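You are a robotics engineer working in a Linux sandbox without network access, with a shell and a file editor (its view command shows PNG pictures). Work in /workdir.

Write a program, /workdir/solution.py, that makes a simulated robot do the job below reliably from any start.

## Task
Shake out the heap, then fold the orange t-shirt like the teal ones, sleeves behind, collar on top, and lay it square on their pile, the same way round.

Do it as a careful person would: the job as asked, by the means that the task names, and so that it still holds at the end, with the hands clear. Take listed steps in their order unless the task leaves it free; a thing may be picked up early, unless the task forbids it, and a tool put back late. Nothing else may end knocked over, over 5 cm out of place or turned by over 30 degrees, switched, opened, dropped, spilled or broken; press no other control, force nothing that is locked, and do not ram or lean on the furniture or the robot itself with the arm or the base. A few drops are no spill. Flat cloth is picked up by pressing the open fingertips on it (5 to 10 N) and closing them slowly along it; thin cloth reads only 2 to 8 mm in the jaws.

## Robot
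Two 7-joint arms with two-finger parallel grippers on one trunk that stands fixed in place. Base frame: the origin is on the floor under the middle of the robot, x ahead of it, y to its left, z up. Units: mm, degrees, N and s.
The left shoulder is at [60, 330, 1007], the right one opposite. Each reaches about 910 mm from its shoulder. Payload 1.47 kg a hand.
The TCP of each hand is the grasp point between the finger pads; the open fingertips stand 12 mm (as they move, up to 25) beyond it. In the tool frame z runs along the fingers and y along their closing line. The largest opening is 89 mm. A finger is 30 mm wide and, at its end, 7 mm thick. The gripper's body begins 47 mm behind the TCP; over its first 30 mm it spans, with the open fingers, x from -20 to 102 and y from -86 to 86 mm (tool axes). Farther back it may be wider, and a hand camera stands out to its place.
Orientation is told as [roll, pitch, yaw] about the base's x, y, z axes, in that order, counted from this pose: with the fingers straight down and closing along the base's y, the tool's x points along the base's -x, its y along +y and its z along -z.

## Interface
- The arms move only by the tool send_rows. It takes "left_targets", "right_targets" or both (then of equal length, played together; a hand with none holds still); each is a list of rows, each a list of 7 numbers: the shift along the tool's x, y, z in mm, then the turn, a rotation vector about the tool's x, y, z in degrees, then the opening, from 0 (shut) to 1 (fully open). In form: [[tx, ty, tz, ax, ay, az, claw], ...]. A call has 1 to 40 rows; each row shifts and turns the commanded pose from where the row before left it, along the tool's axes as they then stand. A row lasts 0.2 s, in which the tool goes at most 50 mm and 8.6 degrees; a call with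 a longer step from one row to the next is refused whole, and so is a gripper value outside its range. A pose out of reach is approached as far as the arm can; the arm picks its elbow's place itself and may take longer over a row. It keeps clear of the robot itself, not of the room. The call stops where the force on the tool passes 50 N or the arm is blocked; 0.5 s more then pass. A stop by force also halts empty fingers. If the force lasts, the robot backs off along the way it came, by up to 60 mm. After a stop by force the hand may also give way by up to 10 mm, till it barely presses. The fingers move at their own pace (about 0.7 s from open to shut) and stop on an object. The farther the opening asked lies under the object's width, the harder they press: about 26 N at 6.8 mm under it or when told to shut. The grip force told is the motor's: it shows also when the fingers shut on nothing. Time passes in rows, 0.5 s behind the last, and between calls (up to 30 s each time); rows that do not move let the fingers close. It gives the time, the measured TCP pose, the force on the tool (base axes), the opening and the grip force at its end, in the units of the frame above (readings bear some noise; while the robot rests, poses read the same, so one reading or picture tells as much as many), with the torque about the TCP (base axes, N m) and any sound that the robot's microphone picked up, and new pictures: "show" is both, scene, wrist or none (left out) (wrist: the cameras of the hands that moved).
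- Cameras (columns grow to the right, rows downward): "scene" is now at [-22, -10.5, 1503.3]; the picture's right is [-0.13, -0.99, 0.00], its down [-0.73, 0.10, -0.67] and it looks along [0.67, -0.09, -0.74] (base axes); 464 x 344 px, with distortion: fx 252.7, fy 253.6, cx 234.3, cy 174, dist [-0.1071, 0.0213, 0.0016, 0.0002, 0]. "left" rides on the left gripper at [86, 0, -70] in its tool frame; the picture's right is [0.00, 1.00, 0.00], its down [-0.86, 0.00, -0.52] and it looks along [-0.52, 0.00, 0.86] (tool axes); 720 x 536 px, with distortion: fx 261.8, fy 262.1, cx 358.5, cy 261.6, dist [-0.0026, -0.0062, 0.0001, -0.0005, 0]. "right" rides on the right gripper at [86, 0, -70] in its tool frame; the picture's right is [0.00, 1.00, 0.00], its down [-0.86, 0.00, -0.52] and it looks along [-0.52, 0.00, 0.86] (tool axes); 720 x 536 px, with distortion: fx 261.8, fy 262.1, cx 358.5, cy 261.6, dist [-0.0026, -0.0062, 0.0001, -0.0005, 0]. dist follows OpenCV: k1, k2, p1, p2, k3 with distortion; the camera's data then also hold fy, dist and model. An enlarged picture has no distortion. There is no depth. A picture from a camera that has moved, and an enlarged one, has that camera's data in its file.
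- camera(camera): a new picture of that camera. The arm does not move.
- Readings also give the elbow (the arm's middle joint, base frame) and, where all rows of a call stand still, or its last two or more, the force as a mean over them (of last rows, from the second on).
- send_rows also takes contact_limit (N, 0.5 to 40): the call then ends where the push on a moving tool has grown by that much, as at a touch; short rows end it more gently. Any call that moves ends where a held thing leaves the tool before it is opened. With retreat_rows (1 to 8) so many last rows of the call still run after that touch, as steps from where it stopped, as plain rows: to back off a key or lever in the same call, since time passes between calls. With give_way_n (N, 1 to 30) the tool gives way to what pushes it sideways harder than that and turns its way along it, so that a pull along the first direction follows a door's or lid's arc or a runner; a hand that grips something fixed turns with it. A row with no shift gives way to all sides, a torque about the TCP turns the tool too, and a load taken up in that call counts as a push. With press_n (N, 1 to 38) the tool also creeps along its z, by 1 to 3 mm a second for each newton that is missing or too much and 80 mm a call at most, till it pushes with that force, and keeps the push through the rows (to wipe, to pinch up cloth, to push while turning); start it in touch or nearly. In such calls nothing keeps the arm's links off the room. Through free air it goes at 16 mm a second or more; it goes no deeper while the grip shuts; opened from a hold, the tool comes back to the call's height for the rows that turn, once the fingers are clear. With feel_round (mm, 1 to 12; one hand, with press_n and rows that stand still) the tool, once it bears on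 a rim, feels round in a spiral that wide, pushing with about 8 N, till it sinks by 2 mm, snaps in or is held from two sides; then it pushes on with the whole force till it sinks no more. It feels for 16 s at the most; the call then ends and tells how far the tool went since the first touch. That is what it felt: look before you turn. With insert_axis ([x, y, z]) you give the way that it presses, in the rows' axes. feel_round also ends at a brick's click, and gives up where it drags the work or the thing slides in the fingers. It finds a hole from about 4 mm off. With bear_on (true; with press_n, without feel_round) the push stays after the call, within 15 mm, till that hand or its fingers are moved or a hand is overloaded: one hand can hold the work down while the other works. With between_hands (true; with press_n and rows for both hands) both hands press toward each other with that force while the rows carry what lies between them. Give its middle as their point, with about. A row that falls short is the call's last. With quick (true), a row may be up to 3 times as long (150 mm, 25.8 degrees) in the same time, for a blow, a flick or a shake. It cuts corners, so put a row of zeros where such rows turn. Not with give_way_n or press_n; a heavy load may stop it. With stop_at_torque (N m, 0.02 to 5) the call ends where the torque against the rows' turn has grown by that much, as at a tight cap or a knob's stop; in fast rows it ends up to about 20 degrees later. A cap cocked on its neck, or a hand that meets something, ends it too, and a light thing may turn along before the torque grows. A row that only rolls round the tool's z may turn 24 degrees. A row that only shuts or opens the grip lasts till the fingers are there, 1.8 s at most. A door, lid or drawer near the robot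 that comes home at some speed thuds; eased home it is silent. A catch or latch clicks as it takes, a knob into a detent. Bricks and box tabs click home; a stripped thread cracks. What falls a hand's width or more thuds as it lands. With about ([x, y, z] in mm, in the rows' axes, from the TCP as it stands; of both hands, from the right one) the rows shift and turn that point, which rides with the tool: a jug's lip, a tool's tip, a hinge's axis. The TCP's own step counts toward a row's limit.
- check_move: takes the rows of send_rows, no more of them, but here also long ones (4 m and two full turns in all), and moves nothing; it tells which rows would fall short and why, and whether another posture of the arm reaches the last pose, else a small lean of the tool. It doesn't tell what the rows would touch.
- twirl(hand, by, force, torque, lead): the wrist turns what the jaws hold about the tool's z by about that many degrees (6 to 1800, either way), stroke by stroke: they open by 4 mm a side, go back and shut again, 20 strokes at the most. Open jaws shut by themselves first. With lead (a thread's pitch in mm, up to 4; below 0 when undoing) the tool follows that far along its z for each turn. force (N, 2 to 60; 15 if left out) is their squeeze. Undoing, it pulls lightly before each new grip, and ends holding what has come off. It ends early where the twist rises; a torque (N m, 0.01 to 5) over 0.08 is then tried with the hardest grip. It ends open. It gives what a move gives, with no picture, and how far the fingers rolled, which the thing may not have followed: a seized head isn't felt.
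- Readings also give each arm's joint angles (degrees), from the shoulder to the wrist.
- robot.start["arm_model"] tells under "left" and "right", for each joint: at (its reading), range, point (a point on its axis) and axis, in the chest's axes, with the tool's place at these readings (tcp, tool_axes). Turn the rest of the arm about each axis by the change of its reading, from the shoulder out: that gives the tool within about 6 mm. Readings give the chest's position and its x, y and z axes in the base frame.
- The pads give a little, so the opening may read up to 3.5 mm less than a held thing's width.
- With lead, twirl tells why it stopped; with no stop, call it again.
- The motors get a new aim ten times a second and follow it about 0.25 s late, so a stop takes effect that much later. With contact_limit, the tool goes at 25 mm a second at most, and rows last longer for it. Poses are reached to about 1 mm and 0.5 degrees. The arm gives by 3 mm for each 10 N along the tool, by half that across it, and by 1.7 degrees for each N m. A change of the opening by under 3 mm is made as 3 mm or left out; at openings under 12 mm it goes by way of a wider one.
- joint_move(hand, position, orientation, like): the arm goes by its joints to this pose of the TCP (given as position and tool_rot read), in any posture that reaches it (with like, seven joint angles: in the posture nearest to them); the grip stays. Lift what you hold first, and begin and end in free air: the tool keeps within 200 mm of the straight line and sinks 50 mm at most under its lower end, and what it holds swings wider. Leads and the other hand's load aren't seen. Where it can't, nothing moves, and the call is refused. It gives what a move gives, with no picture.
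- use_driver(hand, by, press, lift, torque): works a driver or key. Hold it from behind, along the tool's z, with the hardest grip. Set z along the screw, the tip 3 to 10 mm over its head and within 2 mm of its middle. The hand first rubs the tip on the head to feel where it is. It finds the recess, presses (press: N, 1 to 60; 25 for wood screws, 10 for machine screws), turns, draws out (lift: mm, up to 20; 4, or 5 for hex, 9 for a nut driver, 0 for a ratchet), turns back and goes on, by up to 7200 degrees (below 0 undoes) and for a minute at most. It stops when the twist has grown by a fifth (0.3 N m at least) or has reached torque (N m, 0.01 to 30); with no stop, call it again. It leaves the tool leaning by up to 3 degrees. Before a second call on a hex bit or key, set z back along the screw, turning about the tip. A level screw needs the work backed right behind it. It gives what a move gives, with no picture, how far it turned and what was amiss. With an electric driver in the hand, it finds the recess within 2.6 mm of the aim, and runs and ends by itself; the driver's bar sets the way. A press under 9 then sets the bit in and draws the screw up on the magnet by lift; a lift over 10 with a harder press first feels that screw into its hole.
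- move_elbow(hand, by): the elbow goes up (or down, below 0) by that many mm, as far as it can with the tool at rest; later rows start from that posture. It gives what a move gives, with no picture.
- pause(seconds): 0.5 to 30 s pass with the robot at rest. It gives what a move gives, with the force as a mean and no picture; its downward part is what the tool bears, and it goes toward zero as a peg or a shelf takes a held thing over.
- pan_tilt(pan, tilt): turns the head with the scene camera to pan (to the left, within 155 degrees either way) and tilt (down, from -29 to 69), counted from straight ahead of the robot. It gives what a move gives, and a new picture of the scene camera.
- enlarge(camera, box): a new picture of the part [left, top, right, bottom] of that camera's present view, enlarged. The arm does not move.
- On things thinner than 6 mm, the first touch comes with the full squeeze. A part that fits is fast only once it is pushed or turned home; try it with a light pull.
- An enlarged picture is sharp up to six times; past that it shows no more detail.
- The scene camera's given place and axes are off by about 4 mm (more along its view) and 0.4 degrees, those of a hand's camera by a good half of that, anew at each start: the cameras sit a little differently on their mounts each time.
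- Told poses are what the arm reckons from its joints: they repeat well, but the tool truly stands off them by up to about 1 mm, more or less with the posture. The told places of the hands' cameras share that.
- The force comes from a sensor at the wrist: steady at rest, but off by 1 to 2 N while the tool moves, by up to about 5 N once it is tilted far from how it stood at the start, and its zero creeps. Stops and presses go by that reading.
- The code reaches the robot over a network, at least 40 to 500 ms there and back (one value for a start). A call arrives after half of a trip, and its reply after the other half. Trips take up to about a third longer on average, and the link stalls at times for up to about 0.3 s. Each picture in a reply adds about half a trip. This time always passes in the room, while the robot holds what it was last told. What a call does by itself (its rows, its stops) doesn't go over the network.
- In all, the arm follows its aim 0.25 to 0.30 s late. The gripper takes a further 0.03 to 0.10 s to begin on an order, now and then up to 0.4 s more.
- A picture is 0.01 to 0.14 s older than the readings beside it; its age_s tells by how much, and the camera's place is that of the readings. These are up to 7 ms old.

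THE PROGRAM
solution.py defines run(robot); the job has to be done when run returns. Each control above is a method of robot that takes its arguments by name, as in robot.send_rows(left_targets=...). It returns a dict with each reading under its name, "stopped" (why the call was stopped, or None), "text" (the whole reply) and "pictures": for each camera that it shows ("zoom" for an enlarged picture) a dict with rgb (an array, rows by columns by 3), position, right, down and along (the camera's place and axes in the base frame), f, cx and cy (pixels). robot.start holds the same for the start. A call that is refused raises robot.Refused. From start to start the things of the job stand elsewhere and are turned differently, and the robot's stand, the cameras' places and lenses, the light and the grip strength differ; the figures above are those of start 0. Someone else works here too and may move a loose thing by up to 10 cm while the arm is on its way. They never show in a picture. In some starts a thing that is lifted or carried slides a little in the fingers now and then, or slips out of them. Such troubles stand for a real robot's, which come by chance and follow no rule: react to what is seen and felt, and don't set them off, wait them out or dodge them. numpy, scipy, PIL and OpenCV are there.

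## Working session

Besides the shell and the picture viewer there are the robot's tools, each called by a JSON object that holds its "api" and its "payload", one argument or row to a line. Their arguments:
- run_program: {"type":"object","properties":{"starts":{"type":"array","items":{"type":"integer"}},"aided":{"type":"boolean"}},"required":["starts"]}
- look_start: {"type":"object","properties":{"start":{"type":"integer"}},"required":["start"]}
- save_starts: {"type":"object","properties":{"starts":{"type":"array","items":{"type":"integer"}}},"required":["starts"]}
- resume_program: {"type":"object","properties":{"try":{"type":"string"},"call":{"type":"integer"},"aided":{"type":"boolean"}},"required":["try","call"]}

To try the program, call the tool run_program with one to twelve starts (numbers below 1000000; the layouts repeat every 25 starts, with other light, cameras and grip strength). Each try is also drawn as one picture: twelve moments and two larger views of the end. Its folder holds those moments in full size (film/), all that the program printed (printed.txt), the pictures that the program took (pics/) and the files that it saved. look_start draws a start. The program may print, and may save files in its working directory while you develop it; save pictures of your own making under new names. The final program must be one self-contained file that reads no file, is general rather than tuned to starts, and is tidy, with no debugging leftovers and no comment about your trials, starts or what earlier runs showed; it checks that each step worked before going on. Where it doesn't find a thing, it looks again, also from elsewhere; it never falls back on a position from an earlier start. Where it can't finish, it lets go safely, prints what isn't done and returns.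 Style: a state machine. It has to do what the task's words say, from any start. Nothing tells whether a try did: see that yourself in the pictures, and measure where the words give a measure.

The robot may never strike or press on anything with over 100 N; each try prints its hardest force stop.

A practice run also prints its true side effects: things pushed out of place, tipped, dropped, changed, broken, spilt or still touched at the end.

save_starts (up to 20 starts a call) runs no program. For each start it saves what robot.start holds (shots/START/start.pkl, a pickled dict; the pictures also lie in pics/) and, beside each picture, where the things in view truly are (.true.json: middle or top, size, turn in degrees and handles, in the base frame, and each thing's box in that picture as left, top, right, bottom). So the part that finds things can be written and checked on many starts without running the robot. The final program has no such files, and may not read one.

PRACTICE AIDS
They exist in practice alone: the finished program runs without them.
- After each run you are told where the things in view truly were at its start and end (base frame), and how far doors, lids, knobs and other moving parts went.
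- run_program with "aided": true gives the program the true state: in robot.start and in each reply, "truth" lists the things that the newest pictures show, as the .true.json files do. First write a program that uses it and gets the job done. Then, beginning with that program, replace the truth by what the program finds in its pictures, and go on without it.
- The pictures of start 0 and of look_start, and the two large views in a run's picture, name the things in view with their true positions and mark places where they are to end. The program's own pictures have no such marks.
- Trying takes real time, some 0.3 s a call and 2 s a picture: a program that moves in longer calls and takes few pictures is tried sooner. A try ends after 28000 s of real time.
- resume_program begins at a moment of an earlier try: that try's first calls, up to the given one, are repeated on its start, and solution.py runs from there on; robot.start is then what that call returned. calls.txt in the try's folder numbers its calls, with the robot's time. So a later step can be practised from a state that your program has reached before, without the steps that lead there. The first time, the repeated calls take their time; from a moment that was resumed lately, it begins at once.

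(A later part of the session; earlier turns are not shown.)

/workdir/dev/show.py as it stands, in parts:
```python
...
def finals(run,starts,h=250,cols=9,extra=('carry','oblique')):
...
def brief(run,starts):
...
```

```bash
cd /workdir; cat dev/dbg.py; cat dev/show.py; cat dev/build.sh; cat dev/ed.py
```

```text
# ---- dev wrapper
import builtins, pickle, time, sys
_log = open('log.txt', 'w'); _t0 = time.time(); D = dict(T=None, P=None, n=0, clock=0)
def print(*a):
    _log.write(' '.join(map(str, a)) + '\n'); _log.flush()
def _note(l):
    for t in l.get('truth', []) or []:
        if 'orange' in t['name']: D['T'] = t; D['fresh'] = True
        if 'teal' in t['name'] and t['centre'][2] > 765: D['P'] = t
def _keep(tag, pics):
    D['n'] += 1; pickle.dump(dict(pictures=pics, T=D['T'], P=D['P']), open('%02d_%s.pkl' % (D['n'], tag), 'wb'))
class Proxy:
    def __init__(s, r): s.r = r; s.start = r.start; s.Refused = r.Refused; _note(r.start); s.k = 0
    def __getattr__(s, name):
        def call(**k):
            fs = []; f = sys._getframe(1)
            while f and len(fs) < 4: fs.append(f.f_code.co_name); f = f.f_back
            if name == 'send_rows' and D.get('fault'): k = D['fault'](fs, k)
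            D['fresh'] = False; l = getattr(s.r, name)(**k); _note(l); s.k += 1; D['clock'] = l.get('clock', D['clock'])
            if name in ('enlarge', 'camera'): return l
            print('#%d %s t=%.1f w=%.0f' % (s.k, '<'.join(x for x in fs if x not in ('move', 'run', 'inner')), l['clock'], time.time() - _t0), ' | '.join(
                '%s %s op%.1f F%s e%.0f' % (h[0], np.int_(np.round(l[h + '_position'] + 25 * (Rotation.from_euler('xyz', l[h + '_tool_rot'], degrees=True).as_matrix() @ [0, 0, -1.]))).tolist(), l[h + '_opening'], l[h + '_ft_force'], l[h + '_elbow'][1]) for h in SIDE))
            extra = [t for t in l['text'].split('\n') if t and not any(t.startswith(x) for x in ('clock', 'left_', 'right_', 'chest', 'head', 'left joints', 'right joints', 'stops so'))]
            extra = [t for t in extra if 'as much as was asked' not in t]
            if extra: print('  !!', extra)
            if D['fresh'] and 'own_corners' in D['T']: print('     T', np.int_(D['T']['own_corners']).tolist(), D['T']['neck'], D['T']['lies_open'], D['T']['top_z'])
            return l
        return call
def _wrap(name, fmt=lambda r: r):
    f = globals()[name]
    def inner(*a, **k):
        r = f(*a, **k); print('  ', name, fmt(r)); return r
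    globals()[name] = inner
np.set_printoptions(precision=2, suppress=True, legacy='1.25' if np.__version__ >= '2' else False)
for _n in ('surface_height', 'find_pile', 'find_hem', 'find_front', 'find_ends', 'find_hanging'): _wrap(_n)
class DevJob(Job):
    last = 'survey'
    def pictures_from(s, xy, height, lean):
        p = Job.pictures_from(s, xy, height, lean); who = sys._getframe(1).f_code.co_name
        _keep({'look': s.last, 'inspect': 'final'}.get(who, who), dict(left=p[0], zoom=p[1]))
        if who == 'inspect':
            c = project(s.robot.start['pictures']['scene'], np.array([[[*s.pile.frame.origin, 790.]]])); u, v = int(c[0][0, 0]), int(c[1][0, 0])
            _keep('oblique', dict(zoom=s.robot.enlarge(camera='scene', box=[u - 60, v - 45, u + 60, v + 45])['pictures']['zoom'])); print('FINAL', D['T'] and {k: D['T'][k] for k in ('corners', 'top_z', 'neck')}, D['P'] and (D['P']['centre'], D['P']['yaw']))
        return p
    def lay_on_pile(s):
        l = s.robot.camera(camera='scene'); c = project(l['pictures']['scene'], ((s.arms.tip('left') + s.arms.tip('right')) / 2 - (0, 0, 120))[None, None]); u, v = int(c[0][0, 0]), int(c[1][0, 0])
        _keep('carry', dict(zoom=s.robot.enlarge(camera='scene', box=[u - 70, v - 52, u + 70, v + 52])['pictures']['zoom'])); print('   CARRY', D['T'] and D['T']['own_corners'])
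        return Job.lay_on_pile(s)
    def lower_packet(s, half):
        base = {k: globals()[k] for t in D.get('trials', []) for k in t if k.isupper()}
        for t in D.get('trials', []):
            globals().update(base); globals().update({k: v for k, v in t.items() if k.isupper()}); h = half + t.get('dh', 0)
            s.arms.move(s.over_pile(h, -60, s.pile_top + 280, 35, STACK_ROLL) | {'step': 30})
            Job.lower_packet(s, h)
            c = project(s.robot.start['pictures']['scene'], np.array([[[*s.pile.frame.at(20, 0), 790.]]])); u, v = int(c[0][0, 0]), int(c[1][0, 0])
            _keep('trial', dict(zoom=s.robot.enlarge(camera='scene', box=[u - 48, v - 36, u + 48, v + 36])['pictures']['zoom']))
            fr = s.pile.frame; uv = lambda q: (int((np.array(q[:2]) - fr.origin) @ fr.along), int((np.array(q[:2]) - fr.origin) @ across(fr.along)))
            cs = sorted(sorted(map(uv, D['T']['corners']))[2:], key=lambda q: q[1])
            print('TRIAL', ' '.join('%s=%g' % (k.replace('STACK_', '').replace('SWING_', ''), v) for k, v in t.items()), '|', *cs, 'w', cs[1][1] - cs[0][1], 'neck', uv(D['T']['neck']), 'hem', *[uv(q)[1] for q in D['T']['own_corners'][:2]])
            s.arms.move(*(s.over_pile(h, u, s.pile_top + z, 35, STACK_LEAN) | {'step': 25} for u, z in ((-60, 70), (20, 160), (60, 270))))
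        globals().update(base); Job.lower_packet(s, half)
    def map_table(s): Job.map_table(s); print('   edge', s.edge, 'lane', s.lane, 'table', s.table, 'pile_top', s.pile_top)
    def still_there(s, picture, xy):
        view = View([picture], s.table + 3); around = xy + np.mgrid[-45:46:3, -45:46:3].reshape(2, -1).T
        known = values_at(view.orange | view.wood, around) > 0.9; changed = abs(values_at(view.orange, around) - values_at(s.view.orange, around)) > 0.5
        print('   still', xy, round(known.mean(), 2), round(changed[known].mean(), 2) if known.any() else None)
        return Job.still_there(s, picture, xy) or D.get('trust')
    def choose_fold(s):
        lo, hi = s.front.sides(s.view.shirt, np.arange(-240., 150, 30)); print('   strip', np.int_(lo).tolist(), np.int_(hi).tolist()); return Job.choose_fold(s)
def _state(name):
    def inner(s):
        print('==', name, 'table', s.table)
        if name != 'look': s.last = name
        if D['clock'] > D['limit'] and name not in ('inspect', 'stack'): print('dev time limit'); return None
        return getattr(Job, name)(s)
    inner.__name__ = name; setattr(DevJob, name, inner)
for _n in [n for n in MOST_TRIES.keys() | {'look', 'inspect'} if hasattr(Job, n)]: _state(_n)
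def run(robot):
    k = FS.get(round(robot.start['pictures']['scene']['f'], 1)); D['limit'] = LIMIT
    V = VARS.get(k, {}); print(k, V); D.update({a: b for a, b in V.items() if a.islower()}); globals().update({a: b for a, b in V.items() if not a.islower()})
    D.setdefault('trust', TRUST)
    DevJob(Proxy(robot)).run()
import sys,glob,json,pickle; sys.path.insert(0,'/workdir/dev')
from cam import *
def load(path):
    p={k:(np.array(v) if isinstance(v,list) else v) for k,v in json.load(open(path[:-4]+'.json')).items()}
    p['rgb']=cv2.imread(path)[...,::-1].copy(); return p
def mont(ims,cols,h=None,name='/tmp/m.png'):
    h=h or max(i.shape[0] for i in ims)
    ims=[cv2.resize(i,(int(i.shape[1]*h/i.shape[0]),h),interpolation=cv2.INTER_AREA if h<i.shape[0] else cv2.INTER_CUBIC) for i in ims]
    rows=[np.hstack(ims[i:i+cols]) for i in range(0,len(ims),cols)]
    w=max(r.shape[1] for r in rows)
    save(name,np.vstack([np.pad(r,((0,0),(0,w-r.shape[1]),(0,0))) for r in rows]))
def top(path,z=743,box=(400,950,-350,350),s=1.0):
    p=load(path) if isinstance(path,str) else path
    return grid(ortho(p,z,*box,s),*box,s)
def tag(im,t):
    im=im.copy(); cv2.putText(im,str(t),(5,im.shape[0]-8),0,0.6,(255,255,0),2); return im
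def pk(path):
    d=pickle.load(open(path,'rb')); p=d['pictures']; return p.get('zoom') or p.get('left'), d.get('T')
def toppk(path,box=(400,950,-300,300),s=1.0,z=743):
    p,T=pk(path); im=ortho(p,z,*box,s)
    if T:
        for q,c in zip(T['own_corners']+[T['neck']],[(0,255,0)]*2+[(0,255,255)]*2+[(255,0,255)]):
            cv2.circle(im,(int((box[3]-q[1])/s),int((box[1]-q[0])/s)),3,c,-1)
    for x in range(-(-box[0]//100)*100,box[1],100): cv2.putText(im,'-%d'%x,(0,int((box[1]-x)/s)+4),0,0.4,(255,255,255))
    for y in range(-(-box[2]//100)*100,box[3],100): cv2.putText(im,'|%d'%y,(int((box[3]-y)/s)-1,10),0,0.4,(255,255,255))
    return tag(im,path.split('/')[-2][4:]+' '+path.split('/')[-1][:-4]+(' %.2f'%T['lies_open'] if T else ''))
def stages(run,starts,tags,h=300):
    ims=[]
    for s in starts:
        fs=sorted(glob.glob(f'/workdir/runs/{run}_start{s}/*.pkl')); fs=[f for f in fs if any(f[:-4].endswith(t) for t in tags)]
        row=[toppk(f,(450,850,180,520),1.0,800) if 'final' in f else toppk(f,(410,910,-230,230)) for f in fs]
        ims.append(np.hstack([cv2.resize(i,(int(i.shape[1]*h/i.shape[0]),h),interpolation=cv2.INTER_AREA) for i in row]))
    mont(ims,1,h)
def finals(run,starts,h=250,cols=9,extra=('carry','oblique')):
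    ims=[]
    for s in starts:
        f=sorted(glob.glob(f'/workdir/runs/{run}_start{s}/*_final.pkl'))
        if not f: continue
        d=pickle.load(open(f[-1],'rb')); P=d['P']; box=(470,820,195,515); im=toppk(f[-1],box,1.0,797)
        if P:
            a=np.radians(P['yaw']+90); u=np.array([np.cos(a),np.sin(a)]); v=np.array([-u[1],u[0]])
            c=[np.array(P['centre'][:2])+i*114.5*u+j*94.5*v for i,j in ((1,1),(1,-1),(-1,-1),(-1,1))]
            cv2.polylines(im,[np.int32([(box[3]-q[1],box[1]-q[0]) for q in c])],True,(0,255,255),1)
        ims.append(im)
        for t in extra:
            g=sorted(glob.glob(f'/workdir/runs/{run}_start{s}/*_{t}.pkl'))
            if g: r=pk(g[-1])[0]['rgb']; w=r.shape[1]; ims.append(np.ascontiguousarray(r[:,w//7:w-w//7]))
    mont(ims,cols,h)
def brief(run,starts):
    for s in starts:
        out=[]
        for l in open(f'/workdir/runs/{run}_start{s}/log.txt'):
            l=l.strip()
            if l.startswith('=='):
                if l.split()[1]!='look': out.append(l.split()[1])
            elif l.startswith('!!'): out.append('['+l[3:150]+']')
            elif l[0] not in '#T' and not l.startswith(('find_','still','strip','surface','edge','hardest','CARRY')) or l.startswith('The'): out.append('<'+l[:230]+'>')
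        print(' '.join(out))
#!/bin/sh
cd /workdir; cat dev/core.py dev/fs.py dev/$1.py dev/dbg.py > solution.py; python3 -m py_compile solution.py && echo built
class Ed:
    def __init__(s,f='/workdir/dev/core.py'): s.f=f; s.s=open(f).read()
    def rep(s,a,b,n=1):
        assert s.s.count(a)==n,(a,s.s.count(a)); s.s=s.s.replace(a,b)
    def between(s,a,b,new):
        i=s.s.index(a); j=s.s.index(b,i); s.s=s.s[:i]+new+s.s[j:]
    def save(s): open(s.f,'w').write(s.s)
```

{"api": "run_program", "payload": {
  "starts": [0,8,7,5,14,22,2,12,15,20,10,1],
  "aided": true
}}

```text
start 0: the program ran to its end; ended at 288 s after 114 calls; force stops 0; side effects: none; picture: runs/013_start0/film.png
truly, at the start (base frame, mm): orange t-shirt middle [641.0, -41.0, 772.0], its own corners (two of the hem, then the upper outer ends) [[562.0, -45.0, 741.0], [634.0, -36.0, 741.0], [690.0, -139.0, 741.0], [586.0, 36.0, 741.0]], the middle of its top edge [725.0, -63.0, 745.0], 21% lying open; folded teal t-shirt middle [623.0, 356.0, 771.0], turned -92.0 degrees; folded teal t-shirt middle [633.0, 345.0, 750.0], turned -95.0 degrees
truly, at the end (base frame, mm): orange t-shirt middle [619.0, 347.0, 792.0], its own corners (two of the hem, then the upper outer ends) [[700.0, 429.0, 785.0], [642.0, 260.0, 772.0], [705.0, 256.0, 768.0], [667.0, 362.0, 784.0]], the middle of its top edge [739.0, 356.0, 781.0], 35% lying open; folded teal t-shirt middle [623.0, 356.0, 771.0], turned -92.0 degrees; folded teal t-shirt middle [633.0, 345.0, 750.0], turned -95.0 degrees; washing basket middle [828.0, -340.0, 780.0], turned -168.0 degrees

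start 8: the program ran to its end; ended at 257 s after 105 calls; force stops 0; side effects: none; picture: runs/013_start8/film.png
truly, at the start (base frame, mm): orange t-shirt middle [641.0, -41.0, 772.0], its own corners (two of the hem, then the upper outer ends) [[562.0, -45.0, 741.0], [634.0, -36.0, 741.0], [690.0, -139.0, 741.0], [586.0, 36.0, 741.0]], the middle of its top edge [725.0, -63.0, 745.0], 21% lying open; folded teal t-shirt middle [605.0, 353.0, 771.0], turned -97.0 degrees; folded teal t-shirt middle [614.0, 338.0, 750.0], turned -100.0 degrees
truly, at the end (base frame, mm): orange t-shirt middle [602.0, 359.0, 795.0], its own corners (two of the hem, then the upper outer ends) [[656.0, 450.0, 781.0], [629.0, 262.0, 783.0], [643.0, 325.0, 783.0], [658.0, 387.0, 783.0]], the middle of its top edge [722.0, 357.0, 782.0], 34% lying open; folded teal t-shirt middle [605.0, 353.0, 771.0], turned -97.0 degrees; folded teal t-shirt middle [614.0, 338.0, 750.0], turned -100.0 degrees; washing basket middle [917.0, -344.0, 780.0], turned 180.0 degrees

start 7: the program ran to its end; ended at 282 s after 115 calls; force stops 0; side effects: none; picture: runs/013_start7/film.png
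truly, at the start (base frame, mm): orange t-shirt middle [641.0, -41.0, 772.0], its own corners (two of the hem, then the upper outer ends) [[562.0, -45.0, 741.0], [634.0, -36.0, 741.0], [690.0, -139.0, 741.0], [586.0, 36.0, 741.0]], the middle of its top edge [725.0, -63.0, 745.0], 21% lying open; folded teal t-shirt middle [633.0, 353.0, 771.0], turned -91.0 degrees; folded teal t-shirt middle [643.0, 343.0, 750.0], turned -94.0 degrees
truly, at the end (base frame, mm): orange t-shirt middle [640.0, 338.0, 794.0], its own corners (two of the hem, then the upper outer ends) [[693.0, 439.0, 783.0], [672.0, 258.0, 775.0], [681.0, 284.0, 786.0], [694.0, 387.0, 786.0]], the middle of its top edge [772.0, 324.0, 771.0], 36% lying open; folded teal t-shirt middle [633.0, 353.0, 771.0], turned -91.0 degrees; folded teal t-shirt middle [643.0, 343.0, 750.0], turned -94.0 degrees; washing basket middle [890.0, -333.0, 780.0], turned -177.0 degrees

start 5: the program ran to its end; ended at 401 s after 178 calls; force stops 0; side effects: none; picture: runs/013_start5/film.png
truly, at the start (base frame, mm): orange t-shirt middle [641.0, -41.0, 772.0], its own corners (two of the hem, then the upper outer ends) [[562.0, -45.0, 741.0], [634.0, -36.0, 741.0], [690.0, -139.0, 741.0], [586.0, 36.0, 741.0]], the middle of its top edge [725.0, -63.0, 745.0], 21% lying open; folded teal t-shirt middle [635.0, 356.0, 771.0], turned -88.0 degrees; folded teal t-shirt middle [646.0, 349.0, 750.0], turned -91.0 degrees
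truly, at the end (base frame, mm): orange t-shirt middle [634.0, 361.0, 790.0], its own corners (two of the hem, then the upper outer ends) [[703.0, 452.0, 781.0], [706.0, 285.0, 783.0], [702.0, 226.0, 741.0], [687.0, 378.0, 784.0]], the middle of its top edge [748.0, 409.0, 781.0], 37% lying open; folded teal t-shirt middle [635.0, 356.0, 771.0], turned -88.0 degrees; folded teal t-shirt middle [646.0, 349.0, 750.0], turned -91.0 degrees; washing basket middle [850.0, -337.0, 780.0], turned -175.0 degrees

start 14: the program ran to its end; ended at 305 s after 117 calls; force stops 0; side effects: none; picture: runs/013_start14/film.png
truly, at the start (base frame, mm): orange t-shirt middle [641.0, -41.0, 772.0], its own corners (two of the hem, then the upper outer ends) [[562.0, -45.0, 741.0], [634.0, -36.0, 741.0], [690.0, -139.0, 741.0], [586.0, 36.0, 741.0]], the middle of its top edge [725.0, -63.0, 745.0], 21% lying open
truly, at the end (base frame, mm): orange t-shirt middle [658.0, 356.0, 792.0], its own corners (two of the hem, then the upper outer ends) [[711.0, 427.0, 787.0], [715.0, 326.0, 783.0], [715.0, 236.0, 741.0], [685.0, 381.0, 793.0]], the middle of its top edge [770.0, 432.0, 792.0], 37% lying open; folded teal t-shirt middle [668.0, 350.0, 771.0], turned -75.0 degrees; folded teal t-shirt middle [681.0, 351.0, 750.0], turned -78.0 degrees; washing basket middle [855.0, -368.0, 780.0], turned 177.0 degrees

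start 22: the program ran to its end; ended at 285 s after 116 calls; force stops 0; side effects: none; picture: runs/013_start22/film.png
truly, at the start (base frame, mm): orange t-shirt middle [641.0, -41.0, 772.0], its own corners (two of the hem, then the upper outer ends) [[562.0, -45.0, 741.0], [634.0, -36.0, 741.0], [690.0, -139.0, 741.0], [586.0, 36.0, 741.0]], the middle of its top edge [725.0, -63.0, 745.0], 21% lying open; folded teal t-shirt middle [666.0, 352.0, 771.0], turned -80.0 degrees; folded teal t-shirt middle [679.0, 353.0, 750.0], turned -82.0 degrees
truly, at the end (base frame, mm): orange t-shirt middle [660.0, 353.0, 795.0], its own corners (two of the hem, then the upper outer ends) [[689.0, 452.0, 773.0], [709.0, 284.0, 783.0], [742.0, 279.0, 790.0], [675.0, 403.0, 790.0]], the middle of its top edge [769.0, 389.0, 786.0], 36% lying open; folded teal t-shirt middle [666.0, 352.0, 771.0], turned -80.0 degrees; folded teal t-shirt middle [679.0, 353.0, 750.0], turned -82.0 degrees; washing basket middle [838.0, -330.0, 780.0], turned 180.0 degrees

start 2: the program ran to its end; ended at 375 s after 146 calls; force stops 0; side effects: none; picture: runs/013_start2/film.png
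truly, at the start (base frame, mm): orange t-shirt middle [635.0, -59.0, 772.0], its own corners (two of the hem, then the upper outer ends) [[714.0, -54.0, 741.0], [642.0, -63.0, 741.0], [586.0, 39.0, 741.0], [690.0, -136.0, 741.0]], the middle of its top edge [551.0, -37.0, 745.0], 20% lying open; folded teal t-shirt middle [643.0, 349.0, 771.0], turned -69.0 degrees; folded teal t-shirt middle [655.0, 347.0, 750.0], turned -72.0 degrees
truly, at the end (base frame, mm): orange t-shirt middle [630.0, 342.0, 793.0], its own corners (two of the hem, then the upper outer ends) [[673.0, 450.0, 784.0], [686.0, 260.0, 756.0], [701.0, 254.0, 759.0], [659.0, 378.0, 789.0]], the middle of its top edge [701.0, 401.0, 783.0], 34% lying open; folded teal t-shirt middle [642.0, 349.0, 771.0], turned -69.0 degrees; folded teal t-shirt middle [655.0, 347.0, 750.0], turned -72.0 degrees; washing basket middle [893.0, -333.0, 780.0], turned -171.0 degrees

start 12: the program ran to its end; ended at 284 s after 115 calls; force stops 0; side effects: none; picture: runs/013_start12/film.png
truly, at the start (base frame, mm): orange t-shirt middle [641.0, -41.0, 772.0], its own corners (two of the hem, then the upper outer ends) [[562.0, -45.0, 741.0], [634.0, -36.0, 741.0], [690.0, -139.0, 741.0], [586.0, 36.0, 741.0]], the middle of its top edge [725.0, -63.0, 745.0], 21% lying open; folded teal t-shirt middle [642.0, 356.0, 771.0], turned -87.0 degrees; folded teal t-shirt middle [653.0, 349.0, 750.0], turned -90.0 degrees
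truly, at the end (base frame, mm): orange t-shirt middle [643.0, 360.0, 791.0], its own corners (two of the hem, then the upper outer ends) [[685.0, 450.0, 749.0], [694.0, 315.0, 783.0], [706.0, 278.0, 790.0], [693.0, 397.0, 785.0]], the middle of its top edge [763.0, 387.0, 772.0], 37% lying open; folded teal t-shirt middle [641.0, 356.0, 771.0], turned -87.0 degrees; folded teal t-shirt middle [653.0, 349.0, 750.0], turned -90.0 degrees; washing basket middle [874.0, -323.0, 780.0], turned 174.0 degrees

start 15: the program ran to its end; ended at 245 s after 100 calls; force stops 0; side effects: none; picture: runs/013_start15/film.png
truly, at the start (base frame, mm): orange t-shirt middle [641.0, -41.0, 772.0], its own corners (two of the hem, then the upper outer ends) [[562.0, -45.0, 741.0], [634.0, -36.0, 741.0], [690.0, -139.0, 741.0], [586.0, 36.0, 741.0]], the middle of its top edge [725.0, -63.0, 745.0], 21% lying open; folded teal t-shirt middle [642.0, 355.0, 771.0], turned -87.0 degrees; folded teal t-shirt middle [653.0, 349.0, 750.0], turned -90.0 degrees
truly, at the end (base frame, mm): orange t-shirt middle [652.0, 359.0, 791.0], its own corners (two of the hem, then the upper outer ends) [[678.0, 442.0, 786.0], [718.0, 292.0, 783.0], [699.0, 238.0, 746.0], [693.0, 415.0, 783.0]], the middle of its top edge [756.0, 373.0, 778.0], 38% lying open; folded teal t-shirt middle [642.0, 355.0, 771.0], turned -87.0 degrees; folded teal t-shirt middle [653.0, 349.0, 750.0], turned -90.0 degrees

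start 20: the program ran to its end; ended at 266 s after 100 calls; force stops 0; side effects: none; picture: runs/013_start20/film.png
truly, at the start (base frame, mm): orange t-shirt middle [641.0, -41.0, 772.0], its own corners (two of the hem, then the upper outer ends) [[562.0, -45.0, 741.0], [634.0, -36.0, 741.0], [690.0, -139.0, 741.0], [586.0, 36.0, 741.0]], the middle of its top edge [725.0, -63.0, 745.0], 21% lying open; folded teal t-shirt middle [642.0, 355.0, 771.0], turned -87.0 degrees; folded teal t-shirt middle [653.0, 349.0, 750.0], turned -90.0 degrees
truly, at the end (base frame, mm): orange t-shirt middle [644.0, 357.0, 792.0], its own corners (two of the hem, then the upper outer ends) [[700.0, 438.0, 783.0], [667.0, 262.0, 770.0], [751.0, 279.0, 781.0], [704.0, 388.0, 783.0]], the middle of its top edge [758.0, 373.0, 778.0], 37% lying open; folded teal t-shirt middle [641.0, 355.0, 771.0], turned -87.0 degrees; folded teal t-shirt middle [653.0, 349.0, 750.0], turned -90.0 degrees; washing basket middle [913.0, -344.0, 780.0], turned -177.0 degrees

start 10: the program ran to its end; ended at 208 s after 86 calls; force stops 0; side effects: none; picture: runs/013_start10/film.png
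truly, at the start (base frame, mm): orange t-shirt middle [641.0, -41.0, 772.0], its own corners (two of the hem, then the upper outer ends) [[562.0, -45.0, 741.0], [634.0, -36.0, 741.0], [690.0, -139.0, 741.0], [586.0, 36.0, 741.0]], the middle of its top edge [725.0, -63.0, 745.0], 21% lying open
truly, at the end (base frame, mm): orange t-shirt middle [629.0, 359.0, 795.0], its own corners (two of the hem, then the upper outer ends) [[702.0, 452.0, 782.0], [667.0, 266.0, 783.0], [675.0, 315.0, 783.0], [680.0, 385.0, 785.0]], the middle of its top edge [753.0, 365.0, 777.0], 35% lying open; folded teal t-shirt middle [634.0, 354.0, 771.0], turned -86.0 degrees; folded teal t-shirt middle [647.0, 349.0, 750.0], turned -89.0 degrees; washing basket middle [905.0, -336.0, 780.0], turned -170.0 degrees

start 1: the program ran to its end; ended at 245 s after 95 calls; force stops 0; side effects: none; picture: runs/013_start1/film.png
truly, at the start (base frame, mm): orange t-shirt middle [635.0, -59.0, 772.0], its own corners (two of the hem, then the upper outer ends) [[714.0, -54.0, 741.0], [642.0, -63.0, 741.0], [586.0, 39.0, 741.0], [690.0, -136.0, 741.0]], the middle of its top edge [551.0, -37.0, 745.0], 20% lying open
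truly, at the end (base frame, mm): orange t-shirt middle [608.0, 371.0, 793.0], its own corners (two of the hem, then the upper outer ends) [[624.0, 449.0, 756.0], [655.0, 277.0, 784.0], [660.0, 331.0, 783.0], [694.0, 436.0, 787.0]], the middle of its top edge [734.0, 384.0, 778.0], 37% lying open; folded teal t-shirt middle [612.0, 356.0, 771.0], turned -86.0 degrees; folded teal t-shirt middle [626.0, 351.0, 750.0], turned -89.0 degrees; washing basket middle [871.0, -318.0, 780.0], turned 176.0 degrees
```

```bash
cd /workdir; for s in 0 8 7 5 14 22 2 12 15 20; do echo "-- $s"; grep -h TRIAL runs/013_start$s/log.txt; done; cd dev; python3 -c "
from show import *
brief('013',[0,8,7,5,14,22,2,12,15,20,10,1])
finals('013',[0,8,7,5,14,22,2,12,15,20,10,1],h=230)"
```

```text
-- 0
TRIAL ROLL=8 dh=0 | (88, -126) (89, 100) w 226 neck (111, -7) hem 90 -109
TRIAL ROLL=16 dh=0 | (92, -122) (87, 104) w 226 neck (111, -2) hem 67 -105
TRIAL ROLL=24 dh=0 | (91, -131) (94, 100) w 231 neck (110, 0) hem 57 -102
TRIAL ROLL=32 dh=0 | (79, -136) (94, 100) w 236 neck (109, 0) hem 52 -94
TRIAL ROLL=24 dh=4 | (78, -146) (94, 102) w 248 neck (110, 1) hem 58 -95
TRIAL ROLL=8 dh=4 | (79, -146) (90, 109) w 255 neck (114, 1) hem 83 -99
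-- 8
TRIAL ROLL=8 dh=0 | (102, -108) (94, 102) w 210 neck (113, 6) hem 81 -61
TRIAL ROLL=16 dh=0 | (99, -106) (91, 104) w 210 neck (112, 9) hem 93 -63
TRIAL ROLL=24 dh=0 | (101, -108) (94, 103) w 211 neck (114, 9) hem 87 -66
TRIAL ROLL=32 dh=0 | (101, -106) (92, 104) w 210 neck (113, 10) hem 85 -68
TRIAL ROLL=24 dh=4 | (95, -116) (92, 103) w 219 neck (114, 9) hem 95 -81
TRIAL ROLL=8 dh=4 | (94, -120) (95, 103) w 223 neck (116, 7) hem 100 -101
-- 7
TRIAL ROLL=8 dh=0 | (101, -119) (97, 91) w 210 neck (126, -24) hem 75 -101
TRIAL ROLL=16 dh=0 | (92, -134) (81, 109) w 243 neck (129, -30) hem 69 -98
TRIAL ROLL=24 dh=0 | (95, -124) (86, 108) w 232 neck (131, -31) hem 60 -97
TRIAL ROLL=32 dh=0 | (89, -130) (88, 107) w 237 neck (130, -34) hem 69 -90
TRIAL ROLL=24 dh=4 | (105, -118) (90, 107) w 225 neck (135, -34) hem 69 -94
TRIAL ROLL=8 dh=4 | (103, -130) (90, 110) w 240 neck (137, -30) hem 88 -107
-- 5
TRIAL ROLL=8 dh=0 | (84, -143) (73, 130) w 273 neck (113, 32) hem 106 -70
TRIAL ROLL=16 dh=0 | (87, -142) (67, 131) w 273 neck (112, 36) hem 81 -60
TRIAL ROLL=24 dh=0 | (86, -150) (65, 131) w 281 neck (112, 40) hem 79 -55
TRIAL ROLL=32 dh=0 | (89, -140) (66, 134) w 274 neck (111, 43) hem 81 -49
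TRIAL ROLL=24 dh=4 | (90, -139) (74, 136) w 275 neck (116, 47) hem 89 -52
TRIAL ROLL=8 dh=4 | (90, -141) (76, 139) w 280 neck (115, 49) hem 100 -71
-- 14
TRIAL SWING=20 ROWS=4 WAIT=0 DROP=25 | (72, -100) (75, 100) w 200 neck (53, 7) hem 45 -52
TRIAL SWING=100 ROWS=2 WAIT=0 DROP=45 | (52, -127) (84, 109) w 236 neck (98, 13) hem 51 -49
TRIAL SWING=150 ROWS=2 WAIT=0 DROP=45 | (76, -109) (79, 103) w 212 neck (74, 5) hem 41 -54
TRIAL SWING=150 ROWS=2 WAIT=1 DROP=45 | (79, -106) (72, 108) w 214 neck (68, 10) hem 39 -79
TRIAL SWING=150 ROWS=3 WAIT=0 DROP=45 | (86, -123) (99, 92) w 215 neck (90, 14) hem 50 -69
TRIAL SWING=200 ROWS=2 WAIT=0 DROP=60 | (85, -121) (88, 95) w 216 neck (73, 17) hem 51 -67
TRIAL SWING=100 ROWS=1 WAIT=0 DROP=45 | (70, -125) (89, 109) w 234 neck (103, 16) hem 59 -45
TRIAL SWING=100 ROWS=1 WAIT=1 DROP=45 | (80, -108) (81, 107) w 215 neck (107, 39) hem 59 -37
-- 22
TRIAL SWING=20 ROWS=4 WAIT=0 DROP=25 | (91, -89) (74, 92) w 181 neck (79, 7) hem 70 -61
TRIAL SWING=100 ROWS=2 WAIT=0 DROP=45 | (110, -91) (100, 87) w 178 neck (112, 15) hem 79 -64
TRIAL SWING=150 ROWS=2 WAIT=0 DROP=45 | (70, -110) (78, 96) w 206 neck (56, 3) hem 72 -65
TRIAL SWING=150 ROWS=2 WAIT=1 DROP=45 | (107, -90) (63, 110) w 200 neck (91, 6) hem 84 -80
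TRIAL SWING=150 ROWS=3 WAIT=0 DROP=45 | (113, -91) (68, 112) w 203 neck (117, 10) hem 86 -99
TRIAL SWING=200 ROWS=2 WAIT=0 DROP=60 | (100, -102) (76, 109) w 211 neck (93, 17) hem 81 -94
TRIAL SWING=100 ROWS=1 WAIT=0 DROP=45 | (97, -119) (90, 95) w 214 neck (99, 7) hem 87 -85
TRIAL SWING=100 ROWS=1 WAIT=1 DROP=45 | (94, -132) (118, 66) w 198 neck (107, 23) hem 92 -78
-- 2
TRIAL SWING=20 ROWS=4 WAIT=0 DROP=25 | (92, -89) (74, 107) w 196 neck (93, 8) hem 67 -57
TRIAL SWING=100 ROWS=2 WAIT=0 DROP=45 | (101, -89) (85, 110) w 199 neck (104, 4) hem 51 -61
TRIAL SWING=150 ROWS=2 WAIT=0 DROP=45 | (105, -82) (84, 110) w 192 neck (105, 16) hem 58 -60
TRIAL SWING=150 ROWS=2 WAIT=1 DROP=45 | (106, -82) (81, 107) w 189 neck (108, 15) hem 59 -58
TRIAL SWING=150 ROWS=3 WAIT=0 DROP=45 | (98, -92) (89, 103) w 195 neck (86, 11) hem 57 -62
TRIAL SWING=200 ROWS=2 WAIT=0 DROP=60 | (87, -108) (90, 106) w 214 neck (80, 23) hem 58 -88
TRIAL SWING=100 ROWS=1 WAIT=0 DROP=45 | (81, -115) (86, 104) w 219 neck (79, 26) hem 71 -97
TRIAL SWING=100 ROWS=1 WAIT=1 DROP=45 | (79, -114) (75, 113) w 227 neck (73, 21) hem 78 -98
-- 12
TRIAL SWING=20 ROWS=4 WAIT=0 DROP=25 | (102, -99) (80, 102) w 201 neck (103, -5) hem 55 -90
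TRIAL SWING=100 ROWS=2 WAIT=0 DROP=45 | (89, -126) (80, 114) w 240 neck (107, -4) hem 62 -97
TRIAL SWING=150 ROWS=2 WAIT=0 DROP=45 | (90, -121) (77, 107) w 228 neck (107, 0) hem 72 -95
TRIAL SWING=150 ROWS=2 WAIT=1 DROP=45 | (94, -128) (82, 107) w 235 neck (112, 0) hem 77 -95
TRIAL SWING=150 ROWS=3 WAIT=0 DROP=45 | (96, -124) (99, 93) w 217 neck (114, 5) hem 78 -78
TRIAL SWING=200 ROWS=2 WAIT=0 DROP=60 | (102, -123) (96, 96) w 219 neck (116, 10) hem 83 -92
TRIAL SWING=100 ROWS=1 WAIT=0 DROP=45 | (99, -129) (97, 102) w 231 neck (119, 16) hem 96 -65
TRIAL SWING=100 ROWS=1 WAIT=1 DROP=45 | (95, -125) (96, 105) w 230 neck (120, 19) hem 94 -55
-- 15
TRIAL LAY_LEAN=25 FULL_REACH=905 | (100, -110) (90, 108) w 218 neck (116, -5) hem 70 -61
TRIAL LAY_LEAN=45 FULL_REACH=905 | (97, -117) (98, 103) w 220 neck (119, -3) hem 70 -67
TRIAL LAY_LEAN=70 FULL_REACH=905 | (92, -120) (94, 113) w 233 neck (120, 0) hem 73 -90
TRIAL LAY_LEAN=70 FULL_REACH=914 | (85, -147) (93, 127) w 274 neck (121, 7) hem 75 -86
TRIAL LAY_LEAN=45 FULL_REACH=885 | (91, -140) (102, 106) w 246 neck (84, 15) hem 72 -84
-- 20
TRIAL LAY_LEAN=25 FULL_REACH=905 | (96, -96) (95, 95) w 191 neck (113, 0) hem 63 -74
TRIAL LAY_LEAN=45 FULL_REACH=905 | (102, -97) (96, 97) w 194 neck (114, 1) hem 58 -87
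TRIAL LAY_LEAN=70 FULL_REACH=905 | (98, -104) (87, 115) w 219 neck (118, 2) hem 58 -98
TRIAL LAY_LEAN=70 FULL_REACH=914 | (102, -122) (93, 119) w 241 neck (122, 4) hem 63 -102
TRIAL LAY_LEAN=45 FULL_REACH=885 | (105, -112) (89, 111) w 223 neck (108, 3) hem 71 -94
<0 {'trials': [{'STACK_ROLL': 8, 'dh': 0}, {'STACK_ROLL': 16, 'dh': 0}, {'STACK_ROLL': 24, 'dh': 0}, {'STACK_ROLL': 32, 'dh': 0}, {'STACK_ROLL': 24, 'dh': 4}, {'STACK_ROLL': 8, 'dh': 4}], 'HEM_BITE': 5.0}> survey shake_out spread tuck tuck tuck stack inspect <FINAL {'corners': [[525.0, 457.0, 800.0], [516.0, 276.0, 798.0], [691.0, 197.0, 747.0], [717.0, 464.0, 784.0]], 'top_z': 815.0, 'neck': [739.0, 356.0, 781.0]} ([623.0, 356.0, 771.0], -92.0)> <Not done: the shirt is not square on the pile (50 mm off).>
<8 {'trials': [{'STACK_ROLL': 8, 'dh': 0}, {'STACK_ROLL': 16, 'dh': 0}, {'STACK_ROLL': 24, 'dh': 0}, {'STACK_ROLL': 32, 'dh': 0}, {'STACK_ROLL': 24, 'dh': 4}, {'STACK_ROLL': 8, 'dh': 4}], 'STACK_INSET': 7.0}> survey shake_out spread tuck tuck stack inspect <FINAL {'corners': [[493.0, 274.0, 796.0], [686.0, 234.0, 768.0], [706.0, 449.0, 762.0], [507.0, 456.0, 797.0]], 'top_z': 818.0, 'neck': [722.0, 357.0, 782.0]} ([605.0, 353.0, 771.0], -97.0)> <Not done: the shirt is not square on the pile (34 mm off).>
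<7 {'trials': [{'STACK_ROLL': 8, 'dh': 0}, {'STACK_ROLL': 16, 'dh': 0}, {'STACK_ROLL': 24, 'dh': 0}, {'STACK_ROLL': 32, 'dh': 0}, {'STACK_ROLL': 24, 'dh': 4}, {'STACK_ROLL': 8, 'dh': 4}], 'FOLD_SPREAD': -5.0}> survey shake_out spread tuck tuck tuck stack inspect <FINAL {'corners': [[532.0, 450.0, 798.0], [527.0, 261.0, 793.0], [737.0, 226.0, 776.0], [725.0, 465.0, 771.0]], 'top_z': 823.0, 'neck': [772.0, 324.0, 771.0]} ([633.0, 353.0, 771.0], -91.0)> <Not done: the shirt is not square on the pile (36 mm off).>
<5 {'trials': [{'STACK_ROLL': 8, 'dh': 0}, {'STACK_ROLL': 16, 'dh': 0}, {'STACK_ROLL': 24, 'dh': 0}, {'STACK_ROLL': 32, 'dh': 0}, {'STACK_ROLL': 24, 'dh': 4}, {'STACK_ROLL': 8, 'dh': 4}], 'STACK_INSET': 7.0, 'FOLD_SPREAD': -5.0, 'H> survey shake_out spread tuck tuck tuck tuck <tuck: no cloth in the left hand> recover [['left hand out of reach, approached as far as the arm can: row 3 (row 3: the arm would meet the other arm; short by 34.0 mm and 0.0 degrees)']] [['left hand out of reach, approached as far as the arm can: row 1 (row 1: the arm would meet the other arm; short by 38.0 mm and 0.0 degrees)']] tuck <tuck: no cloth in the left hand> recover [['left hand out of reach, approached as far as the arm can: row 3 (row 3: the arm would meet the other arm; short by 40.0 mm and 0.0 degrees)']] [['left hand out of reach, approached as far as the arm can: row 1 (row 1: the arm would meet the other arm; short by 44.0 mm and 0.0 degrees)']] [['left hand out of reach, approached as far as the arm can: row 1 (row 1: the arm would meet the other arm; short by 48.0 mm and 5.0 degrees)']] tuck [['left hand out of reach, approached as far as the arm can: row 14 (row 14: the arm would meet the other arm; short by 6.0 mm and 0.0 degrees)']] [['the right upper arm leant on something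, up to 5 N']] [['the left wrist leant on something, up to 11 N']] <tuck: no cloth in the left hand> recover [['left hand out of reach, approached as far as the arm can: row 1 (row 1: the arm would meet the other arm; short by 38.0 mm and 0.0 degrees)', 'st] <recover: stopped in row 1 (right hand): the arm was blocked (arm near the other arm); the commanded pose is now the measured one> recover [['left hand out of reach, approached as far as the arm can: row 1 (row 1: the arm would meet the other arm; short by 38.0 mm and 0.0 degrees)']] [['left hand out of reach, approached as far as the arm can: row 1 (row 1: the arm would meet the other arm; short by 50.0 mm and 0.0 degrees)']] [['left hand out of reach, approached as far as the arm can: row 1 (row 1: the arm would meet the other arm; short by 50.0 mm and 0.0 degrees)']] tuck [['left hand out of reach, approached as far as the arm can: row 14 (row 14: the arm would meet the other arm; short by 17.0 mm and 0.0 degrees)']] [['left hand out of reach, approached as far as the arm can: row 1 (row 1: the arm would meet the other arm; short by 21.0 mm and 0.0 degrees)']] [['left hand out of reach, approached as far as the arm can: row 1 (row 1: the arm would meet the other arm; short by 40.0 mm and 0.0 degrees)']] [['left hand out of reach, approached as far as the arm can: row 1 (row 1: the arm would meet the other arm; short by 13.0 mm and 0.0 degrees)']] [['left hand out of reach, approached as far as the arm can: row 1 (row 1: the arm would meet the other arm; short by 19.0 mm and 0.0 degrees)']] [['the right wrist leant on something, up to 5 N']] [['the right wrist leant on something, up to 7 N']] [['the right wrist leant on something, up to 12 N', 'stopped in row 2 (left hand): the arm was blocked (arm near the other arm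); the commanded pose ] <tuck: stopped in row 2 (left hand): the arm was blocked (arm near the other arm); the commanded pose is now the measured one> recover [['right hand out of reach, approached as far as the arm can: row 1 (row 1: the arm would meet the other arm; short by 2.0 mm and 3.0 degrees)']] [['right hand out of reach, approached as far as the arm can: row 1 (row 1: the arm would meet the other arm; short by 4.0 mm and 3.0 degrees)']] [['right hand out of reach, approached as far as the arm can: row 1 (row 1: the arm would meet the other arm; short by 6.0 mm and 3.0 degrees)']] [['right hand out of reach, approached as far as the arm can: row 1 (row 1: the arm would meet the other arm; short by 9.0 mm and 3.0 degrees)']] [['left hand out of reach, approached as far as the arm can: row 1 (row 1: the arm would meet the other arm; short by 44.0 mm and 0.0 degrees)', 'st] <recover: stopped in row 1 (left hand): the arm was blocked (arm near the other arm); the commanded pose is now the measured one> recover [['left hand out of reach, approached as far as the arm can: row 1 (row 1: the arm would meet the other arm; short by 36.0 mm and 0.0 degrees)', 'th] [['left hand out of reach, approached as far as the arm can: row 1 (row 1: the arm would meet the other arm; short by 23.0 mm and 0.0 degrees)']] stack inspect <FINAL {'corners': [[518.0, 441.0, 803.0], [552.0, 258.0, 801.0], [741.0, 230.0, 776.0], [701.0, 494.0, 758.0]], 'top_z': 815.0, 'neck': [748.0, 409.0, 781.0]} ([635.0, 356.0, 771.0], -88.0)> <Not done: the shirt is not square on the pile (48 mm off).>
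<14 {'trials': [{'SWING': 20, 'SWING_ROWS': 4, 'SWING_WAIT': 0, 'SWING_DROP': 25}, {'SWING': 100, 'SWING_ROWS': 2, 'SWING_WAIT': 0, 'SWING_DROP': 45}, {'SWING': 150, 'SWING_ROWS': 2, 'SWING_WAIT': 0, 'SWING_DROP': 45}, {'SWING': 15> survey shake_out spread tuck tuck stack inspect <FINAL {'corners': [[538.0, 407.0, 799.0], [592.0, 247.0, 797.0], [788.0, 275.0, 771.0], [729.0, 472.0, 784.0]], 'top_z': 823.0, 'neck': [770.0, 432.0, 792.0]} ([668.0, 350.0, 771.0], -75.0)> <Not done: the shirt is not square on the pile (36 mm off).>
<22 {'trials': [{'SWING': 20, 'SWING_ROWS': 4, 'SWING_WAIT': 0, 'SWING_DROP': 25}, {'SWING': 100, 'SWING_ROWS': 2, 'SWING_WAIT': 0, 'SWING_DROP': 45}, {'SWING': 150, 'SWING_ROWS': 2, 'SWING_WAIT': 0, 'SWING_DROP': 45}, {'SWING': 15> survey shake_out spread tuck tuck stack inspect <FINAL {'corners': [[532.0, 413.0, 793.0], [575.0, 244.0, 797.0], [789.0, 251.0, 750.0], [773.0, 445.0, 776.0]], 'top_z': 823.0, 'neck': [769.0, 389.0, 786.0]} ([666.0, 352.0, 771.0], -80.0)> <Not done: the shirt is not square on the pile (34 mm off).>
<2 {'trials': [{'SWING': 20, 'SWING_ROWS': 4, 'SWING_WAIT': 0, 'SWING_DROP': 25}, {'SWING': 100, 'SWING_ROWS': 2, 'SWING_WAIT': 0, 'SWING_DROP': 45}, {'SWING': 150, 'SWING_ROWS': 2, 'SWING_WAIT': 0, 'SWING_DROP': 45}, {'SWING': 150> survey shake_out spread spread tuck tuck tuck tuck [['left hand out of reach, approached as far as the arm can: row 12 (row 12: the arm would meet the other arm; short by 7.0 mm and 0.0 degrees)']] stack inspect <FINAL {'corners': [[509.0, 397.0, 799.0], [573.0, 227.0, 787.0], [755.0, 262.0, 759.0], [684.0, 482.0, 769.0]], 'top_z': 823.0, 'neck': [701.0, 401.0, 783.0]} ([642.0, 349.0, 771.0], -69.0)> <Not done: the shirt is not square on the pile (42 mm off).>
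<12 {'trials': [{'SWING': 20, 'SWING_ROWS': 4, 'SWING_WAIT': 0, 'SWING_DROP': 25}, {'SWING': 100, 'SWING_ROWS': 2, 'SWING_WAIT': 0, 'SWING_DROP': 45}, {'SWING': 150, 'SWING_ROWS': 2, 'SWING_WAIT': 0, 'SWING_DROP': 45}, {'SWING': 15> survey shake_out spread tuck tuck stack inspect <FINAL {'corners': [[540.0, 451.0, 799.0], [548.0, 255.0, 796.0], [748.0, 242.0, 763.0], [729.0, 476.0, 764.0]], 'top_z': 817.0, 'neck': [763.0, 387.0, 772.0]} ([641.0, 356.0, 771.0], -87.0)> <Not done: the shirt is not square on the pile (40 mm off).>
<15 {'trials': [{'LAY_LEAN': 25, 'FULL_REACH': 905}, {'LAY_LEAN': 45, 'FULL_REACH': 905}, {'LAY_LEAN': 70, 'FULL_REACH': 905}, {'LAY_LEAN': 70, 'FULL_REACH': 914}, {'LAY_LEAN': 45, 'FULL_REACH': 885}]}> survey shake_out spread tuck tuck stack inspect <FINAL {'corners': [[542.0, 450.0, 790.0], [546.0, 265.0, 799.0], [736.0, 211.0, 754.0], [730.0, 487.0, 763.0]], 'top_z': 827.0, 'neck': [756.0, 373.0, 778.0]} ([642.0, 355.0, 771.0], -87.0)> <Not done: the shirt is not square on the pile (52 mm off).>
<20 {'trials': [{'LAY_LEAN': 25, 'FULL_REACH': 905}, {'LAY_LEAN': 45, 'FULL_REACH': 905}, {'LAY_LEAN': 70, 'FULL_REACH': 905}, {'LAY_LEAN': 70, 'FULL_REACH': 914}, {'LAY_LEAN': 45, 'FULL_REACH': 885}], 'HEM_BITE': 5.0}> survey shake_out spread tuck tuck stack inspect <FINAL {'corners': [[529.0, 438.0, 798.0], [545.0, 262.0, 793.0], [747.0, 227.0, 757.0], [728.0, 483.0, 755.0]], 'top_z': 816.0, 'neck': [758.0, 373.0, 778.0]} ([641.0, 355.0, 771.0], -87.0)> <Not done: the shirt is not square on the pile (30 mm off).>
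<10 {'HEM_BITE': 2.0}> survey shake_out spread tuck tuck tuck [['left hand out of reach, approached as far as the arm can: row 8 (row 8: the arm would meet the other arm; short by 11.0 mm and 0.0 degrees)']] stack inspect <FINAL {'corners': [[528.0, 447.0, 802.0], [531.0, 248.0, 798.0], [735.0, 254.0, 788.0], [721.0, 474.0, 772.0]], 'top_z': 822.0, 'neck': [753.0, 365.0, 777.0]} ([634.0, 354.0, 771.0], -86.0)> <Not done: the shirt is not square on the pile (28 mm off).>
<1 {'STACK_ROLL': 26.0}> survey shake_out spread spread tuck tuck tuck stack inspect <FINAL {'corners': [[502.0, 450.0, 788.0], [511.0, 249.0, 797.0], [717.0, 266.0, 776.0], [683.0, 500.0, 752.0]], 'top_z': 824.0, 'neck': [734.0, 384.0, 778.0]} ([612.0, 356.0, 771.0], -86.0)> <Not done: the shirt is not square on the pile (34 mm off).>
```

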